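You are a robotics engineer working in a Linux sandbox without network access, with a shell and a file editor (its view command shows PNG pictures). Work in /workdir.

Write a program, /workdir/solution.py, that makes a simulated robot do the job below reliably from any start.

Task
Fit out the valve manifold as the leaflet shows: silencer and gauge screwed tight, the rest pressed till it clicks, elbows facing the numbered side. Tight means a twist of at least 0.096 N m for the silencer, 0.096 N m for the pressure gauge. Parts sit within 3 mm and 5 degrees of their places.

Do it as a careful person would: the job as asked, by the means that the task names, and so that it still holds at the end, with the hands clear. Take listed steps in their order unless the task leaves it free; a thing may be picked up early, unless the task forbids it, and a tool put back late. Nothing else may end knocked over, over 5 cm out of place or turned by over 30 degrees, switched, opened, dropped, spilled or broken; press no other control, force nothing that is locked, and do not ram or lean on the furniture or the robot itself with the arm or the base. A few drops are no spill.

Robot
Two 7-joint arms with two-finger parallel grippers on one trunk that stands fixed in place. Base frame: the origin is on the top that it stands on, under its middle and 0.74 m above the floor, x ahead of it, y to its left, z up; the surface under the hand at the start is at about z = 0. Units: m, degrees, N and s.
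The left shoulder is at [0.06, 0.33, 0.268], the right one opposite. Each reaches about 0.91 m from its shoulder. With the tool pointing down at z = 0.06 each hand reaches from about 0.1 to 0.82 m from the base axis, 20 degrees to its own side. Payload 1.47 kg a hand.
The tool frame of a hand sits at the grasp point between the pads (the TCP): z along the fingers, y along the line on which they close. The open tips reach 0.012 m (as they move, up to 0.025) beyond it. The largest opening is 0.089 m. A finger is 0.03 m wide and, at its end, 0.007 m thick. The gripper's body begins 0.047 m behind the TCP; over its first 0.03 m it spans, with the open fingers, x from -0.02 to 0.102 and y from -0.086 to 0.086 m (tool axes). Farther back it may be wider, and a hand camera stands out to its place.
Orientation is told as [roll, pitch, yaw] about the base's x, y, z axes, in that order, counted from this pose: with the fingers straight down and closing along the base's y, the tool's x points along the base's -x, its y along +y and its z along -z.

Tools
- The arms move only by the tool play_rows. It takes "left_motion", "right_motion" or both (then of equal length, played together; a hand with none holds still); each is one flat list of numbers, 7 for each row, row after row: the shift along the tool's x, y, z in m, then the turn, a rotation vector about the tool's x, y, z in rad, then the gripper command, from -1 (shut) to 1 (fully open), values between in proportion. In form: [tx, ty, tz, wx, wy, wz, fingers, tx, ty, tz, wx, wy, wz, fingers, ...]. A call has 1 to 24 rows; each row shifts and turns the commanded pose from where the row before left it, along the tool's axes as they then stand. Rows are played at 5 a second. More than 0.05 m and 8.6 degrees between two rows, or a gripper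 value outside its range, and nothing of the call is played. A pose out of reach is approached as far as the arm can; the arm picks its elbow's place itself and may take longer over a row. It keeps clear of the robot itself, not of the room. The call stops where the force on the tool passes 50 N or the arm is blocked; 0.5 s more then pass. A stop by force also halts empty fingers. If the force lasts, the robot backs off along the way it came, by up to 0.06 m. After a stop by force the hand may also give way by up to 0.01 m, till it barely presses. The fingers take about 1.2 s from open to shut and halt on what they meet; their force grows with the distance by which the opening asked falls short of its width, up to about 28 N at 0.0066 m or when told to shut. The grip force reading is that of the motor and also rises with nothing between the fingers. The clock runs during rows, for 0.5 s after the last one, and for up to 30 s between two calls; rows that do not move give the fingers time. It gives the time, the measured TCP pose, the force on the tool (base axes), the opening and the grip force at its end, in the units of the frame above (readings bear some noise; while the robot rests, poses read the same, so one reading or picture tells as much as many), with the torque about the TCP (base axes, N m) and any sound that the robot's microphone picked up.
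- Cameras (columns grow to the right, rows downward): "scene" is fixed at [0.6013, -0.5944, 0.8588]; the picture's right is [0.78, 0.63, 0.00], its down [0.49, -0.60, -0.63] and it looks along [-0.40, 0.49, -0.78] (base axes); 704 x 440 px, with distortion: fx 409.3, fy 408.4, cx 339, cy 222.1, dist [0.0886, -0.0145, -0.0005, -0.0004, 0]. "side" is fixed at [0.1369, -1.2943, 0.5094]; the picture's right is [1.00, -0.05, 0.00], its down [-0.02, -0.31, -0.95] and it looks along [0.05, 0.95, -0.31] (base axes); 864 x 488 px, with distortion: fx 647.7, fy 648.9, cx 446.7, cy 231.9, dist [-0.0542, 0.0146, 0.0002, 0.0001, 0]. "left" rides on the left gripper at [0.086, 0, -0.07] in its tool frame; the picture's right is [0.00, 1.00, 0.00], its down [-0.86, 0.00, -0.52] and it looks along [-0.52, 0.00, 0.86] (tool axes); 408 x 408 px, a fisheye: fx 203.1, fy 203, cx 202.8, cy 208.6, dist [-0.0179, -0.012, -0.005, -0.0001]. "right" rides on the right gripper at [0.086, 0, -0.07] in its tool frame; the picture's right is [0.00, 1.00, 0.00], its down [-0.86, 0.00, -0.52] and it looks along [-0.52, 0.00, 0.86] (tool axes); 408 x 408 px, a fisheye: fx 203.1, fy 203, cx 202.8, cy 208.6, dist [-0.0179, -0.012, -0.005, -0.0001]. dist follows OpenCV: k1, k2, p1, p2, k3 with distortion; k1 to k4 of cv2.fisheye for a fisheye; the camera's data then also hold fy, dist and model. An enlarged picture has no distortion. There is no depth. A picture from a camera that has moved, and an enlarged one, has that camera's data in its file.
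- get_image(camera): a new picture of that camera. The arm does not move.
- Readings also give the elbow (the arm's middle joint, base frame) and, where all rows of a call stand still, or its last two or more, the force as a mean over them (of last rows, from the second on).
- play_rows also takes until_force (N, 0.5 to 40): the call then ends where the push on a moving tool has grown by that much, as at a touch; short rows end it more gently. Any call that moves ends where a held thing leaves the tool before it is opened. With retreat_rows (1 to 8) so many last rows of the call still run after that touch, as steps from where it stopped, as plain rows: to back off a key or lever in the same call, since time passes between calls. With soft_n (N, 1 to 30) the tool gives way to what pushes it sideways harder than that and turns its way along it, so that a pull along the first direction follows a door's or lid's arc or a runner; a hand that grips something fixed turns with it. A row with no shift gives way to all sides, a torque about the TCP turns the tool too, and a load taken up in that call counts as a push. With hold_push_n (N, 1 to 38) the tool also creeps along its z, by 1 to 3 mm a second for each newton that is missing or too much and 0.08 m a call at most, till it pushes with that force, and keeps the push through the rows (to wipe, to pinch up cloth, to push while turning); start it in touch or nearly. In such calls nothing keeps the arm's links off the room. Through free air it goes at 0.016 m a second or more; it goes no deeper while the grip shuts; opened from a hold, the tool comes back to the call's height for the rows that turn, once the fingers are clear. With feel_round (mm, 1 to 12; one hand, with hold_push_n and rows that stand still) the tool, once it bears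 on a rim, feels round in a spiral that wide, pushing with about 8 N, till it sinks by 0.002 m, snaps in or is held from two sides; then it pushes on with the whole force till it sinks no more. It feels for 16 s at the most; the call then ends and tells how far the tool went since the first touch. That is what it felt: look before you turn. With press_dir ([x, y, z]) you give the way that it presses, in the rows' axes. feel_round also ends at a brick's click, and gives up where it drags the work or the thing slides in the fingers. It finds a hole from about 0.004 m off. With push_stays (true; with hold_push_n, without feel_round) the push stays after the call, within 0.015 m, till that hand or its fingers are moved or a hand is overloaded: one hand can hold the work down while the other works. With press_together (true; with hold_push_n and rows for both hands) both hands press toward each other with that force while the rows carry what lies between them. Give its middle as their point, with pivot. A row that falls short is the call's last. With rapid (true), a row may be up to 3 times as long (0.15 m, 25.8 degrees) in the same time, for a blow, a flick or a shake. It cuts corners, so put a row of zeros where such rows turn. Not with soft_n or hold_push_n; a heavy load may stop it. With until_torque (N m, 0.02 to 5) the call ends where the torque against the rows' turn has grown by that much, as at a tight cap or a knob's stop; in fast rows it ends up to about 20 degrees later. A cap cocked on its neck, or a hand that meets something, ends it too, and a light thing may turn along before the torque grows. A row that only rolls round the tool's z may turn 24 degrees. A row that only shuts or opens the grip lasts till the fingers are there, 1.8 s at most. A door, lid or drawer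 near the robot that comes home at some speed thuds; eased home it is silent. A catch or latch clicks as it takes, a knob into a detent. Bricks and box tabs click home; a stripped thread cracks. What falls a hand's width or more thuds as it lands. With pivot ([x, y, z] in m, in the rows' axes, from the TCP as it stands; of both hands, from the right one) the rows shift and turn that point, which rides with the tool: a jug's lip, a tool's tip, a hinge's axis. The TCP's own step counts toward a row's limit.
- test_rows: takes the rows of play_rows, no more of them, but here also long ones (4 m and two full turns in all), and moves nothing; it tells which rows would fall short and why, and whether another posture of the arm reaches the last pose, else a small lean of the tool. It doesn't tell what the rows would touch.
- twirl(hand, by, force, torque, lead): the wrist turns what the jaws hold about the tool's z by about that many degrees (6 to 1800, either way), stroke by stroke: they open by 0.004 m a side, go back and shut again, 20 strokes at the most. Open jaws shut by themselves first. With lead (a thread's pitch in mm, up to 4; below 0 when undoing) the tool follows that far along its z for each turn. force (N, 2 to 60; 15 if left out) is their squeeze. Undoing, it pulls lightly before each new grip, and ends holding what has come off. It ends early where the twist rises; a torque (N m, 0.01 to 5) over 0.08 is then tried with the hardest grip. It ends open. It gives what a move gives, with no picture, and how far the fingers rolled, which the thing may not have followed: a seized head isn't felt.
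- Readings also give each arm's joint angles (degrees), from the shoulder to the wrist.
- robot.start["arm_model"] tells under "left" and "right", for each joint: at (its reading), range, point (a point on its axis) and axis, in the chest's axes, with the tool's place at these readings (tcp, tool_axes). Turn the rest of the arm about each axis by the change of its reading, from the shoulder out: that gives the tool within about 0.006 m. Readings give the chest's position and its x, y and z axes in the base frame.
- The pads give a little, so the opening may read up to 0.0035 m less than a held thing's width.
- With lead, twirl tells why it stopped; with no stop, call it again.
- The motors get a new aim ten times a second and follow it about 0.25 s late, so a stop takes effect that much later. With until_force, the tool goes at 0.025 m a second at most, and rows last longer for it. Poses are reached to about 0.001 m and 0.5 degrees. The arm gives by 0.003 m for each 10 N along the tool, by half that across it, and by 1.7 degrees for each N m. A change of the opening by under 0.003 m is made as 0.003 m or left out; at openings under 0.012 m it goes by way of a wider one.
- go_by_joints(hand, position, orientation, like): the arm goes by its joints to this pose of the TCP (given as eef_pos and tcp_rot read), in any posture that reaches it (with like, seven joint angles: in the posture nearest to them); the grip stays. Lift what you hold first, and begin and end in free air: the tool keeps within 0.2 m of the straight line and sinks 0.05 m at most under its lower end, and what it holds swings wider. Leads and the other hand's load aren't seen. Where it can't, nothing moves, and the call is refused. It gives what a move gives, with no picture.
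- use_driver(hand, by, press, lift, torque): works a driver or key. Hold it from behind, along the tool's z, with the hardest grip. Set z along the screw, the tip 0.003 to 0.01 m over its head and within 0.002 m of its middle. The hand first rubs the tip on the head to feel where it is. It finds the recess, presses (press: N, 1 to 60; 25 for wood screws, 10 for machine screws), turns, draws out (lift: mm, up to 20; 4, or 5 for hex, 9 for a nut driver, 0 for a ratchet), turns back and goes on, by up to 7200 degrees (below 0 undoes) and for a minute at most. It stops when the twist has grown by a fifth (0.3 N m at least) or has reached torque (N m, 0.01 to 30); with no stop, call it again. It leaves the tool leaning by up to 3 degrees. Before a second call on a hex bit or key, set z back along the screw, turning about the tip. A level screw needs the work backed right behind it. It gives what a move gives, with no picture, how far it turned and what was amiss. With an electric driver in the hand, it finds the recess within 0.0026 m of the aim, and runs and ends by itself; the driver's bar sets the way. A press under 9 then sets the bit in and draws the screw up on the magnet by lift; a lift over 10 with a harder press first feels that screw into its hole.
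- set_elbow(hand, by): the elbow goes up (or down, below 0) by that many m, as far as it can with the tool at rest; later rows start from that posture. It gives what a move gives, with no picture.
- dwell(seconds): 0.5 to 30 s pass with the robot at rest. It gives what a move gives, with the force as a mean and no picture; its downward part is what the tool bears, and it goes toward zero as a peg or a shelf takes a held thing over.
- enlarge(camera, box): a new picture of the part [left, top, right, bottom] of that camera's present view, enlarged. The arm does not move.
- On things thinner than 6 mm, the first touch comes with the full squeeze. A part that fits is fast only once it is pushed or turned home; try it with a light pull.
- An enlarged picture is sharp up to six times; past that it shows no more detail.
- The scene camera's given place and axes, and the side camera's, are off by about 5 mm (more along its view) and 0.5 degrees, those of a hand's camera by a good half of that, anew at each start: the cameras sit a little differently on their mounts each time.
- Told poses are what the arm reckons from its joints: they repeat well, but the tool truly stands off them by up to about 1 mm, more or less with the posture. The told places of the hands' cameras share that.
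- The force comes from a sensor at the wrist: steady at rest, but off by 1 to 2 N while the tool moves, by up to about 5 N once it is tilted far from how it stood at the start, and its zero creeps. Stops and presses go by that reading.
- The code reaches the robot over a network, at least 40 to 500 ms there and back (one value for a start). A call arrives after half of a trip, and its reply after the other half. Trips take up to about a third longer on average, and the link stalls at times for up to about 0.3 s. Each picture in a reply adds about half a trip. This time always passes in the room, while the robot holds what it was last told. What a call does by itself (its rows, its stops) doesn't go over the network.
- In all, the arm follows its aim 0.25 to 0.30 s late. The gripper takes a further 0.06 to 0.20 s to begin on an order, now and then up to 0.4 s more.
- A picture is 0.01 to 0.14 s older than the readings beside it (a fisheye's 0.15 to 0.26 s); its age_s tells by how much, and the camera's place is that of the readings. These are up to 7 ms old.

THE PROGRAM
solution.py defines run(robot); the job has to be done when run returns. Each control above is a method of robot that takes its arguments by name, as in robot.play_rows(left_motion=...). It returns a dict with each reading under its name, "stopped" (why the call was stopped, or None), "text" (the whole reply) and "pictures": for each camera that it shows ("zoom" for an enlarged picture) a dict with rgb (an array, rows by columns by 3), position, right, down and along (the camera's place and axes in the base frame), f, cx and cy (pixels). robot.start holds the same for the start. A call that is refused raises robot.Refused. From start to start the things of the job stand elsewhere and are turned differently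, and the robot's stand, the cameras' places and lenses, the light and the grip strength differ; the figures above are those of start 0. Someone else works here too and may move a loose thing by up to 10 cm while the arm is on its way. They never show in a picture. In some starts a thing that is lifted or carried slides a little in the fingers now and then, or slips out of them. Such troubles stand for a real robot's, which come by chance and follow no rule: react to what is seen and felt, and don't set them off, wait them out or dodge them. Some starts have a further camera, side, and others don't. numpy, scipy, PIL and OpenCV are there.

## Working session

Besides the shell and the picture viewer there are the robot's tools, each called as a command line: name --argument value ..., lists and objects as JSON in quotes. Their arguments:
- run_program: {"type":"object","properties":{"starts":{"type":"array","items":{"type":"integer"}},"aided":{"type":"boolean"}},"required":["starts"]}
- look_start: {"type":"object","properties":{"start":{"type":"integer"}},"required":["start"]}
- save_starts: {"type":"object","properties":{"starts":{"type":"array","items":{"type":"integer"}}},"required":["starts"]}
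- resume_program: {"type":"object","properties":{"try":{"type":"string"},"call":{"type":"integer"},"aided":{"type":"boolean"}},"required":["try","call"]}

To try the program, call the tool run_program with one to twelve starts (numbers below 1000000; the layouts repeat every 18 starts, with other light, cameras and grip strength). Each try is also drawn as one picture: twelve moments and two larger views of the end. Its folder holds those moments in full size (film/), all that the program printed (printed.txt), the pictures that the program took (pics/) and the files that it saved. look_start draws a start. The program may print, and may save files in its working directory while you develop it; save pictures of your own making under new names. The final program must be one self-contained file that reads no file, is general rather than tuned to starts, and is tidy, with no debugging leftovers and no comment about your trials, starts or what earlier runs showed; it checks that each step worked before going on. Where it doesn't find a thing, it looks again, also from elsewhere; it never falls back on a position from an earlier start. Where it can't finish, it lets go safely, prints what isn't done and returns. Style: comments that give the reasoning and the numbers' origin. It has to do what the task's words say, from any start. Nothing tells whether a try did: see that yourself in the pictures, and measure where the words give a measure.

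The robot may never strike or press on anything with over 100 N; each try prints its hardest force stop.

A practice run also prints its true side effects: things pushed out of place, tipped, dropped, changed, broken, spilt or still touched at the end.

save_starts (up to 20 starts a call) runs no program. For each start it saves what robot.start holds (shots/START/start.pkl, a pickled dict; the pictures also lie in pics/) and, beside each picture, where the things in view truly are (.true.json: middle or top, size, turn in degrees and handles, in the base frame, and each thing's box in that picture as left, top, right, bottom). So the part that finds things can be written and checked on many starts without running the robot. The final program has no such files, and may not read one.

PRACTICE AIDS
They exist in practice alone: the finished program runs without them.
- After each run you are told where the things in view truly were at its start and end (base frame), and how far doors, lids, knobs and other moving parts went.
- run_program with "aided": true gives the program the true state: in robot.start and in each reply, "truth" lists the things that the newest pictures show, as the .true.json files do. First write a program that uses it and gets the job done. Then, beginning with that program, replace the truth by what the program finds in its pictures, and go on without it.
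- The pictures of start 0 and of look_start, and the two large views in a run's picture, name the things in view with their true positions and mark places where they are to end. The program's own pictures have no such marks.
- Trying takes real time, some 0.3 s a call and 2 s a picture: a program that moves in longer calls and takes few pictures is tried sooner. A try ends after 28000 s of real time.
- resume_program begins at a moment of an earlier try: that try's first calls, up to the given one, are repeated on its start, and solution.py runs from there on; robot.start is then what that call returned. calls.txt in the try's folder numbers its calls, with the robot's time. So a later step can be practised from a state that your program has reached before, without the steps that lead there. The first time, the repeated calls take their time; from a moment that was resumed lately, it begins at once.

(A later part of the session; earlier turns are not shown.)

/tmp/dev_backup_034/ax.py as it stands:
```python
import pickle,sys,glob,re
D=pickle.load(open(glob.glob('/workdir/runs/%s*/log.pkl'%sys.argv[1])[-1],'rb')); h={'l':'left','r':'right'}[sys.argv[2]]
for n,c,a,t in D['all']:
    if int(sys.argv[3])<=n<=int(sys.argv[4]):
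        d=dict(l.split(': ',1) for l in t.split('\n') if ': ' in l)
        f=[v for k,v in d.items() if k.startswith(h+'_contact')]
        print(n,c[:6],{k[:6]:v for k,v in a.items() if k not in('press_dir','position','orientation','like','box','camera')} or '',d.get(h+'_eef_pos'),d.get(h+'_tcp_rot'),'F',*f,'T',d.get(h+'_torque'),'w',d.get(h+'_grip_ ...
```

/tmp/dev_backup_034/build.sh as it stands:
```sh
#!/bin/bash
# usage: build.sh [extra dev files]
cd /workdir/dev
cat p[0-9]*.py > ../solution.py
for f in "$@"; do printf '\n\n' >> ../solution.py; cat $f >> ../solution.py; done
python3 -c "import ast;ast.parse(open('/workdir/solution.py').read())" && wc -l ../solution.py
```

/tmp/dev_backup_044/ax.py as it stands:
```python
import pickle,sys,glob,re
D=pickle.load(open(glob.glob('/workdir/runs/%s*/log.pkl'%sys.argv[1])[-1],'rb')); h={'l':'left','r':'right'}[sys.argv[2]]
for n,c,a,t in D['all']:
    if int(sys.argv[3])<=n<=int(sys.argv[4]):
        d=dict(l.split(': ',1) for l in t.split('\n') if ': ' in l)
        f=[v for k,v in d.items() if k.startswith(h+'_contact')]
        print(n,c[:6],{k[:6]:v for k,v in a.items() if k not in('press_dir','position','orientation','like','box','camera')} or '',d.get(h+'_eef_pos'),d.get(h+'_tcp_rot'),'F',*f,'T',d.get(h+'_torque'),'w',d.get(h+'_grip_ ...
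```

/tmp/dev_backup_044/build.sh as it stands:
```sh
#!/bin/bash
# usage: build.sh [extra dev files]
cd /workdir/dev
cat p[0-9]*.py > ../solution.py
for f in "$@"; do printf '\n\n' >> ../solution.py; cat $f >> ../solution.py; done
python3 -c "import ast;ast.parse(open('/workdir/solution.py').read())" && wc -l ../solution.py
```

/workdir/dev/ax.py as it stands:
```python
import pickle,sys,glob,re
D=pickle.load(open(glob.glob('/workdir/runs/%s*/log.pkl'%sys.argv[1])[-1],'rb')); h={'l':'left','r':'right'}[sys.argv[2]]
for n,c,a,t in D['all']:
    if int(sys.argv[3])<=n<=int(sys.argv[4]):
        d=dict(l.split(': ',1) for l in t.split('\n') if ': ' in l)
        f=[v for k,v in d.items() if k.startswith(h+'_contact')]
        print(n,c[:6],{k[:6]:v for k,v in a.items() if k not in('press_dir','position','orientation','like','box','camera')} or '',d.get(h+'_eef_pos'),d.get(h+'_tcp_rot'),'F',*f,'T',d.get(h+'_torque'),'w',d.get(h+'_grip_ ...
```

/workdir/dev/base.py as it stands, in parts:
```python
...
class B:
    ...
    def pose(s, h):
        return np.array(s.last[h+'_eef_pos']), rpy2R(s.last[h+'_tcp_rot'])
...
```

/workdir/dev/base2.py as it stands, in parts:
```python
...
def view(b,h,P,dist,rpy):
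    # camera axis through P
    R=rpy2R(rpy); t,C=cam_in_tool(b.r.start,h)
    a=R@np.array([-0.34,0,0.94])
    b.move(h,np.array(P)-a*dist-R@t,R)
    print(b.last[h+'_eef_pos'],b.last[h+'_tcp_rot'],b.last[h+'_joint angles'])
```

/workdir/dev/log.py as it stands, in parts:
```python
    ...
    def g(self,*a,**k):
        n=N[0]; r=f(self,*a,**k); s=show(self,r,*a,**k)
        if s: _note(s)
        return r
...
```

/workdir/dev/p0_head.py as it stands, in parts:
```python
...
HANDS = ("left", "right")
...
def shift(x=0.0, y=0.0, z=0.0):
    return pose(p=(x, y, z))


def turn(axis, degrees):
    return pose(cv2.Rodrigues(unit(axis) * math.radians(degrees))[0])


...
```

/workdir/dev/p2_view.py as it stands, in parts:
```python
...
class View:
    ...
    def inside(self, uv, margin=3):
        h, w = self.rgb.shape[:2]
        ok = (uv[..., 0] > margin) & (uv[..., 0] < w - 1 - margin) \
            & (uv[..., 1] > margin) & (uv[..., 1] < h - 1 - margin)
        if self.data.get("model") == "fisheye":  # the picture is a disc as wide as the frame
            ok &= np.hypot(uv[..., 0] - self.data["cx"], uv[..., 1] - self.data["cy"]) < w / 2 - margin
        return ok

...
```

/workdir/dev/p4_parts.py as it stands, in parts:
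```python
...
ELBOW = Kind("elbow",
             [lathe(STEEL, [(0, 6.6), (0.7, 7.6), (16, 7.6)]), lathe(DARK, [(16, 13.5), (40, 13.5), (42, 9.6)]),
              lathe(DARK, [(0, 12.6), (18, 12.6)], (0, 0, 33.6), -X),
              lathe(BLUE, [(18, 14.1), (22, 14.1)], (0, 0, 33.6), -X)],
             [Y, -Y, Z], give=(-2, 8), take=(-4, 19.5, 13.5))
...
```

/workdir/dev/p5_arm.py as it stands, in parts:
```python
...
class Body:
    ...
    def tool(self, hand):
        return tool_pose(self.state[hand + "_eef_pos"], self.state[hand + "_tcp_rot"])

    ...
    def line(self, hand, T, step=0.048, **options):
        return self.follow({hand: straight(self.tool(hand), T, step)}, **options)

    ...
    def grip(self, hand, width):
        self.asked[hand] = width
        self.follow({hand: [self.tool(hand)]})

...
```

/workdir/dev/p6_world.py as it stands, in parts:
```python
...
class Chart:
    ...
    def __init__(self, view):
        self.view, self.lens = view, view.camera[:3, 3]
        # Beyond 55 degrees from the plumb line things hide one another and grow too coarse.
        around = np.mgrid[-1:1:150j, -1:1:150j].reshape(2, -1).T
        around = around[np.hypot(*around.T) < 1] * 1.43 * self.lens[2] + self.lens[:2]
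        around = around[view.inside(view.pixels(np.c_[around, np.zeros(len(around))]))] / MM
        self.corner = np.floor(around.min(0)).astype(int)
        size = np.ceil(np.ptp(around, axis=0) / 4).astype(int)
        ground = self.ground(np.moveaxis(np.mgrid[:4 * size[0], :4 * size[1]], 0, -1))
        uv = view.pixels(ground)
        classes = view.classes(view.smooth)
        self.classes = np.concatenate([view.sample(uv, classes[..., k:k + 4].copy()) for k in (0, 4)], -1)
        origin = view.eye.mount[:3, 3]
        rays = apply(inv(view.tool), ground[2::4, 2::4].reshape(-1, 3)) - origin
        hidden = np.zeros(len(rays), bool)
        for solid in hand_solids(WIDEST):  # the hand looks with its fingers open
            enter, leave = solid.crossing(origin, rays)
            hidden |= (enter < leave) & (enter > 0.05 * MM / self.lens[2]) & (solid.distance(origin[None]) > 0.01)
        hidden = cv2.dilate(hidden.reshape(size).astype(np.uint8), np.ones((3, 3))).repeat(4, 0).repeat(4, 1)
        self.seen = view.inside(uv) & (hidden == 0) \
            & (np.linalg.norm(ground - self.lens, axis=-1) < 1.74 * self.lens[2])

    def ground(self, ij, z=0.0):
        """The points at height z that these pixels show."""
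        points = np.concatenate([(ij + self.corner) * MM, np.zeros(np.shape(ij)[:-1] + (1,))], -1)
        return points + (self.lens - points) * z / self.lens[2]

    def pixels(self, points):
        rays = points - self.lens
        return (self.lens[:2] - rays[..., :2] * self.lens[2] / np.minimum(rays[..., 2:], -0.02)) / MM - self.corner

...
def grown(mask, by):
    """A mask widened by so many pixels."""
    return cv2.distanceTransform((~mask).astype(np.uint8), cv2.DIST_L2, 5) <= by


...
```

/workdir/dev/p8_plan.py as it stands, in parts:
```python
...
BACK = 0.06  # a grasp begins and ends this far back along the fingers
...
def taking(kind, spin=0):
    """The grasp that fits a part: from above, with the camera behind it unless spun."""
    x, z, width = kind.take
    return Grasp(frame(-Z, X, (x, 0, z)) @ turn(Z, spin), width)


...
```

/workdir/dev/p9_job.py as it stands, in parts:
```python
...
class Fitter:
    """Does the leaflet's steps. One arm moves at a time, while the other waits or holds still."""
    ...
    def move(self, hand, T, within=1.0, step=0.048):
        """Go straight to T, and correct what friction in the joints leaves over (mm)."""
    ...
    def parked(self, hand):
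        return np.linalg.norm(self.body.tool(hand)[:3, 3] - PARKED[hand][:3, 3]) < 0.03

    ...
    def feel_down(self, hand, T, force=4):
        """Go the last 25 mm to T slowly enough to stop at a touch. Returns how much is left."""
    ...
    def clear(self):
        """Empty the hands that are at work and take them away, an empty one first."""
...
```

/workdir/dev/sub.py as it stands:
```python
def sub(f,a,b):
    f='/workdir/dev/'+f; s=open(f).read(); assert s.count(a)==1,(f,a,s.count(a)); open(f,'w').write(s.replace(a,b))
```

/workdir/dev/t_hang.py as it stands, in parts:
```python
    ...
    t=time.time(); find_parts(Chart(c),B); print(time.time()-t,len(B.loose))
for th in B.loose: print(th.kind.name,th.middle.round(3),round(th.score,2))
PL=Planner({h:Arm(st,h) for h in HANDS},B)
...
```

```bash
cd /workdir/dev; echo "044_start1029 680" > RESUME; python3 ax.py 044_start1029 r 675 684 | cut -c1-150; grep -n "" ../runs/035_start1011/trace.txt | cut -c1-260 | sed -n 8,16p
```

```text
675 play_r  [0.3002, 0.1276, 0.0729] [0.2, -0.4, 179.9] F [-2.8, 0.7, 0.3] T [-0.1, -0.43, -0.01] w 0.0473   
676 twirl {'hand': 'right', 'by': 1260, 'force': 25, 'torque': 0.15, 'lead': 1.3} [0.3009, 0.1281, 0.0703] [0.5, -0.2, 99.9] F [-3.1, 0.8, 0.2] T [-0.
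677 twirl {'hand': 'right', 'by': 1260, 'force': 25, 'torque': 0.15, 'lead': 1.3} [0.3011, 0.128, 0.0699] [0.2, -0.4, -178.8] F [-3.0, 0.7, 0.2] T [-0
678 play_r  [0.3011, 0.128, 0.0698] [0.2, -0.4, -178.8] F [-3.1, 0.8, 0.0] T [-0.12, -0.46, -0.01] w 0.0512   
679 play_r  [0.3014, 0.1281, 0.1296] [0.1, -0.4, -178.7] F [-3.1, 0.8, 0.0] T [-0.12, -0.46, 0.0] w 0.0512   
680 play_r  [0.3016, 0.1284, 0.1296] [0.2, -0.4, -178.8] F [-3.0, 0.8, 0.2] T [-0.12, -0.45, -0.01] w 0.0591   
681 play_r  [0.3011, 0.1276, 0.1893] [0.2, -0.4, -178.7] F [-3.1, 0.5, -0.1] T [-0.09, -0.46, -0.01] w 0.0591   
682 play_r  [0.3739, -0.7065, 0.2952] [-0.2, 0.0, -94.5] F [-2.8, 0.6, 0.2] T [-0.1, -0.42, -0.01] w 0.0591   
683 play_r  [0.3314, -0.7346, 0.3001] [-0.2, 0.0, -90.2] F [-2.8, 0.6, 0.2] T [-0.09, -0.42, -0.02] w 0.0591   
684 go_by_ {'hand': 'right'} [0.3352, -0.735, 0.3003] [-0.2, 0.0, -90.2] F [-2.9, 0.6, 0.4] T [-0.1, -0.43, -0.01] w 0.0591   
8:#288 look r elb 462.0,-253.4,7.0 0.50 w8.0/8.0 pass 0.70 0.3,-0.3,-0.3 1d held 0.77 0.1,0.0,-0.8 0d #313 seat -0.1,-0.1 8:1.7 18:1.4 [#319 snap] 24:0.1 ok l t=760
9:#325 look r elb 162.9,-140.3,7.0 0.41 w8.0/8.0 pass 0.70 0.2,0.3,0.2 1d held 0.72 -0.1,-0.1,-0.5 1d #349 seat -0.5,-0.0 8:2.0 18:1.7 [#355 snap] 24:0.3 ok l t=843
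10:#361 look r elb 458.4,-365.6,7.0 0.49 w28.8/28.8 ASIDE #374 look r elb 459.7,-379.1,7.0 0.44 w8.0/8.0 pass 0.68 0.3,-0.3,-0.6 1d held 0.70 0.5,0.0,-0.3 1d #399 seat -0.2,-0.1 8:1.7 18:1.2 [#405 snap] 24:-0.1 ok l t=958
11:#412 look r elb 529.1,-316.7,7.0 0.44 w8.0/8.0 pass 0.70 0.2,-0.2,0.5 1d held 0.65 -2.3,-0.1,2.0 0d #437 seat 0.1,0.3 8:14.0 10F:6.6 held 0.70 4.3,0.1,3.6 6d #444 seat -0.1,0.3 8:2.9 18:2.9 24:2.9 30:2.9 STANDS True [#460 snap] 30:- ok l t=1075
12:#467 look r sto 466.2,-109.6,7.4 0.77 #472 look l sto 466.3,-109.7,7.4 0.75 w8.0/8.0 pass 0.81 -0.6,0.8,-0.9 1d held 0.61 -0.0,0.1,0.1 0d #495 seat -0.7,0.0 8:0.7 18:0.5 [#501 snap] 24:-2.2 ok r t=1184
13:#506 look r sil 458.4,-28.3,9.6 0.71 w44.0/43.8 ASIDE #518 look r sil 459.2,-19.8,9.7 0.65 w19.5/18.5 pass 0.88 -0.0,0.4,-0.1 2d held 0.89 -0.4,-0.1,-0.0 1d #543 seat 0.4,0.5 8:4.4 3:4.4 [#553 the twist at the wrist rose to the torque asked for 1085.0] ok l
14:#559 look r gau 382.6,-224.8,19.8 0.54 w39.5/40.0 held 0.63 -0.4,-0.1,0.0 2d #566 seat -0.4,-0.4 8:3.7 3:3.8 [#575 980.0] [#576 the twist at the wrist rose to the torque asked for 78.0] ok r t=1491
15:#583 All parts are fitted.
16:#583 cpu 94
```

resume_program --try "044_start1029" --call 680

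```text
start 1029: the program ran to its end; ended at 2356 s after 44 calls; force stops 1, the hardest at 50 N; side effects: none; picture: runs/046_start1029/film.png
truly, at the start (base frame, m): solenoid valve middle [0.281, 0.38, 0.01], turned -40.0 degrees; solenoid valve middle [0.428, 0.268, 0.01], turned -174.0 degrees; solenoid valve middle [0.422, 0.047, 0.01], turned 174.0 degrees; blanking plate middle [0.309, 0.242, 0.009], turned -163.0 degrees; solenoid valve middle [0.161, 0.158, 0.01], turned -138.0 degrees; elbow fitting middle [0.529, -0.316, 0.007], turned -150.0 degrees; elbow fitting middle [0.459, -0.365, 0.007], turned -80.0 degrees; elbow fitting middle [0.163, -0.14, 0.007], turned 119.0 degrees; elbow fitting middle [0.463, -0.253, 0.007], turned 66.0 degrees; port stopper middle [0.466, -0.11, 0.007], turned -133.0 degrees; pressure gauge middle [0.383, -0.225, 0.02], turned -82.0 degrees; silencer middle [0.459, -0.028, 0.008], turned -68.0 degrees; leaflet middle [0.627, 0.023, 0.133], turned -85.0 degrees
truly, at the end (base frame, m): solenoid valve middle [0.32, -0.02, 0.055], turned -90.0 degrees; solenoid valve middle [0.319, 0.025, 0.056], turned -91.0 degrees; solenoid valve middle [0.32, 0.07, 0.055], turned -90.0 degrees; blanking plate middle [0.32, -0.065, 0.041], turned -90.0 degrees; solenoid valve middle [0.32, -0.11, 0.055], turned -90.0 degrees; elbow fitting middle [0.248, -0.11, 0.044], turned -88.0 degrees; elbow fitting middle [0.247, 0.025, 0.044], turned -90.0 degrees; elbow fitting middle [0.247, 0.07, 0.044], turned -90.0 degrees; elbow fitting middle [0.248, -0.02, 0.044], turned -89.0 degrees; port stopper middle [0.255, -0.065, 0.04], turned -89.0 degrees; pressure gauge middle [0.3, 0.128, 0.044],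 turned -75.0 degrees; silencer middle [0.3, -0.168, 0.046], turned -174.0 degrees; undrilled tube middle [0.39, 1.0, 0.03], turned -90.0 degrees; undrilled tube middle [0.45, 1.0, 0.03], turned -90.0 degrees
sight -2.0,0.7,0.3 7.8x 0.0z 15:- sight -1.6,-0.1,-0.3 -0.1x 0.0z
sight -1.9,0.5,0.3 -0.2x -0.3z
sight -1.0,0.7,-0.4 -0.5x 0.0z
sight -0.1,-0.3,-0.2 0.3x 0.0z
sight 0.2,0.3,0.1 0.1x 0.3z
sight -0.1,-0.1,0.2 0.1x -0.0z
sight -0.1,-0.2,0.2 0.1x 0.7z
sight 0.0,0.0,0.2 0.0x 1.7z
```

```bash
cd /workdir/dev; cat > x_swiv.py <<'E'
FIRST[:]=[5]
_tu=Fitter.true_up
def _t(self,thing):
    b=self.body; g=taking(ELBOW); T=thing.pose@g.tool; h=[h for h in HANDS if not self.parked(h)][0]
    for by in (22,-12):
        self.move(h,T@shift(z=-BACK)); b.grip(h,0.03); self.feel_down(h,T); b.grip(h,0.004)
        b.line(h,thing.pose@turn(Z,by)@g.tool); b.grip(h,0.03); self.move(h,b.tool(h)@shift(z=-BACK),within=5)
        _tu(self,thing)
Fitter.true_up=_t
E
./build.sh log.py x_swiv.py; (timeout 900 python3 t_lk.py 044_start103 035_start101[34] > /tmp/lk.txt 2>&1 &)
```

```text
1862 ../solution.py
```

run_program --starts '[1029]' --aided true

```text
start 1029: the program ran to its end; ended at 237 s after 106 calls; force stops 0; side effects: none; picture: runs/047_start1029/film.png
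truly, at the start (base frame, m): solenoid valve middle [0.281, 0.38, 0.01], turned -40.0 degrees; solenoid valve middle [0.428, 0.268, 0.01], turned -174.0 degrees; solenoid valve middle [0.422, 0.047, 0.01], turned 174.0 degrees; blanking plate middle [0.309, 0.242, 0.009], turned -163.0 degrees; solenoid valve middle [0.161, 0.158, 0.01], turned -138.0 degrees; elbow fitting middle [0.529, -0.316, 0.007], turned -150.0 degrees; elbow fitting middle [0.459, -0.365, 0.007], turned -80.0 degrees; elbow fitting middle [0.163, -0.14, 0.007], turned 119.0 degrees; elbow fitting middle [0.463, -0.253, 0.007], turned 66.0 degrees; port stopper middle [0.466, -0.11, 0.007], turned -133.0 degrees; pressure gauge middle [0.383, -0.225, 0.02], turned -82.0 degrees; silencer middle [0.459, -0.028, 0.008], turned -68.0 degrees; leaflet middle [0.627, 0.023, 0.133], turned -85.0 degrees
truly, at the end (base frame, m): solenoid valve middle [0.281, 0.38, 0.01], turned -40.0 degrees; solenoid valve middle [0.428, 0.268, 0.01], turned -174.0 degrees; solenoid valve middle [0.422, 0.047, 0.01], turned 174.0 degrees; blanking plate middle [0.309, 0.242, 0.009], turned -163.0 degrees; solenoid valve middle [0.161, 0.158, 0.01], turned -138.0 degrees; elbow fitting middle [0.529, -0.316, 0.007], turned -150.0 degrees; elbow fitting middle [0.459, -0.365, 0.007], turned -80.0 degrees; elbow fitting middle [0.247, 0.07, 0.044], turned -90.0 degrees; elbow fitting middle [0.463, -0.253, 0.007], turned 66.0 degrees; port stopper middle [0.466, -0.11, 0.007], turned -133.0 degrees; pressure gauge middle [0.383, -0.225, 0.02], turned -82.0 degrees; silencer middle [0.459, -0.028, 0.008], turned -68.0 degrees; undrilled tube middle [0.39, 1.0, 0.03], turned -90.0 degrees; undrilled tube middle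 [0.45, 1.0, 0.03], turned -90.0 degrees
#103 blue valve at station 1: enough
#106 Not done: blue valve at station 1, red valve at station 2, blue valve at station 3, green valve at station 5, blanking plate at station 4, elbow in port 2, elbow in port 3, elbow in port 5, stopp
#106 cpu 47
```

```bash
cd /workdir/dev; cat ../runs/047_start1029/trace.txt | cut -c1-900; cat /tmp/lk.txt
```

```text
#26 SURVEY red0.8 gre0.8 blu0.8 gau0.1 gau0.6 sil0.8 sto0.8 elb0.6 blu0.8 bla0.6 gau0.3 elb0.5 elb0.6 elb0.5 #28 look r elb 162.9,-140.3,7.1 0.42 w8.1/8.0 pass 0.25 -0.2,-0.4,1.4 2d held 0.71 -3.4,-0.2,-0.9 0d #52 seat -0.6,-0.4 8:1.4 18:1.2 [#58 snap] 24:0.3 [#67 pop] [#69 snap] sight 0.3,0.2,0.2 -0.1x 21.8z [#76 pop] [#77 snap] 15:- sight 0.5,0.3,0.1 -0.0x 0.5z [#89 pop] [#90 snap] sight 0.8,0.0,0.5 0.0x -10.6z [#98 pop] [#99 snap] 15:- sight 0.4,0.2,0.3 -0.0x 0.4z ok l t=228
#103 blue valve at station 1: enough
#106 Not done: blue valve at station 1, red valve at station 2, blue valve at station 3, green valve at station 5, blanking plate at station 4, elbow in port 2, elbow in port 3, elbow in port 5, stopper in port 4, silencer in the right-hand hole, gauge in the left-hand hole
#106 cpu 47
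044_start1032 34 looks: #269 blanking plate r1 0.29 -> None; #272 elbow r0 0.52 -> None; #276 elbow r0 0.51 -> None; #330 blanking plate r1 0.33 -> None; #332 elbow r2 0.22 -> None; #335 elbow r2 0.22 -> None; #341 blanking plate r1 0.59 -> r0 0.39 2mm 91d; #411 blanking plate r1 0.46 -> r0 0.50 7mm 90d; #494 blanking plate r1 0.31 -> None; #496 elbow r2 0.23 -> None; #499 elbow r2 0.23 -> None; #522 elbow r2 0.53 -> r0 0.57 18mm 90d
044_start1035 19 looks: #210 blanking plate r1 0.54 -> r0 0.46 2mm 91d; #277 blanking plate r1 0.60 -> None; #279 elbow r0 0.54 -> None; #295 blanking plate r1 0.31 -> r2 0.39 95mm 180d
044_start1036 35 looks: #256 blanking plate r0 0.62 -> r0 0.34 5mm 2d; #273 blanking plate r1 1.00 -> r0 0.49 1mm 180d; #295 elbow r0 0.18 -> None; #298 elbow r0 0.15 -> None; #302 stopper r0 0.28 -> None; #507 elbow r1 0.29 -> None; #511 stopper r0 0.31 -> None; #514 stopper r0 0.31 -> None; #557 elbow r0 0.30 -> None; #560 elbow r0 0.30 -> None; #562 elbow r0 0.30 -> r0 0.17 53mm 164d; #595 elbow r0 0.30 -> None; #597 elbow r0 0.42 -> None; #600 stopper r0 0.12 -> None; #602 elbow r1 0.20 -> r0 0.59 55mm 180d
044_start1037 20 looks: #31 silencer r0 0.82 -> r0 0.77 2mm 174d; #77 silencer r0 0.70 -> r0 0.73 1mm 174d
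035_start1013 22 looks: #325 blanking plate r1 1.00 -> r0 0.42 1mm 180d; #383 blanking plate r1 0.61 -> r1 0.51 2mm 178d
035_start1014 30 looks: #539 stopper r1 0.66 -> r2 0.73 3mm 180d; #590 stopper r1 0.71 -> r2 0.73 7mm 180d; #650 stopper r1 0.73 -> r2 0.69 5mm 180d; #704 stopper r0 0.59 -> r2 0.74 12mm 101d; #716 stopper r0 1.00 -> r2 0.73 10mm 90d; #775 stopper r1 0.70 -> r2 0.69 7mm 180d; #884 stopper r1 0.67 -> r2 0.74 4mm 180d; #946 stopper r1 0.72 -> r2 0.72 6mm 180d; #1010 stopper r1 0.69 -> r2 0.70 5mm 180d; #1061 stopper r0 0.60 -> r2 0.74 12mm 101d; #1076 stopper r0 1.00 -> r2 0.73 10mm 90d; #1129 stopper r0 0.51 -> r2 0.74 17mm 147d; #1182 stopper r1 0.71 -> r2 0.76 5mm 180d
```

```bash
cd /workdir/dev; python3 - <<'E'
from sub import sub
sub('p6_world.py','''        ground = self.ground(np.moveaxis(np.mgrid[:4 * size[0], :4 * size[1]], 0, -1))
        uv = view.pixels(ground)
''','''        ground = self.ground(4 * np.moveaxis(np.mgrid[:size[0], :size[1]], 0, -1) + 1.5)  # middles of 4 mm squares
        uv = cv2.resize(view.pixels(ground).astype(np.float32), None, fx=4, fy=4)
''')
sub('p6_world.py','ground[2::4, 2::4].reshape(-1, 3)','ground.reshape(-1, 3)')
sub('p6_world.py','''        hidden = cv2.dilate(hidden.reshape(size).astype(np.uint8), np.ones((3, 3))).repeat(4, 0).repeat(4, 1)
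        self.seen = view.inside(uv) & (hidden == 0) \\
            & (np.linalg.norm(ground - self.lens, axis=-1) < 1.74 * self.lens[2])
''','''        clear = ~grown(hidden.reshape(size), 1.5) & (np.linalg.norm(ground - self.lens, axis=-1) < 1.74 * self.lens[2])
        self.seen = view.inside(uv) & clear.repeat(4, 0).repeat(4, 1)
''')
E
sed -i 's/^for th in B.loose:$/for th in []:/' t_hang.py; python3 t_hang.py | tail -26; ./build.sh; python3 lint.py; ./build.sh log.py
```

```text
right cal 0.4462261199951172 [ 0.0838775  -0.00154996 -0.06970761]
[[ 9.99975416e-01  7.01174081e-03  5.28425322e-05  2.48335493e-01]
 [-7.01175776e-03  9.99975364e-01  3.27707674e-04 -2.20468724e-01]
 [-5.05434291e-05 -3.28070137e-04  9.99999945e-01  3.20777626e-02]
 [ 0.00000000e+00  0.00000000e+00  0.00000000e+00  1.00000000e+00]]
7.100757122039795 5
3.968032121658325 5
0.33985400199890137 5
0.33968472480773926 5
4.696321964263916 6
5.65852165222168 8
5.754683017730713 11
3.993962526321411 12
blue valve [0.36  0.247 0.01 ] 0.65
red valve [ 0.397 -0.139  0.01 ] 0.82
green valve [0.496 0.053 0.01 ] 0.79
blue valve [0.285 0.128 0.01 ] 0.76
blanking plate [0.242 0.015 0.009] 0.52
elbow [ 0.327 -0.292  0.007] 0.6
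gauge [ 0.366 -0.472  0.016] 0.67
silencer [ 0.372 -0.408  0.01 ] 0.91
stopper [ 0.144 -0.59   0.007] 0.55
elbow [ 0.188 -0.422  0.007] 0.45
elbow [ 0.038 -0.511  0.007] 0.51
elbow [ 0.304 -0.727  0.007] 0.51
peak MB 269.85546875
1760 ../solution.py
'ts are fitted.")\n\n\ndef run(robot):\n    Fitter(robot).work()\n'
1850 ../solution.py
```

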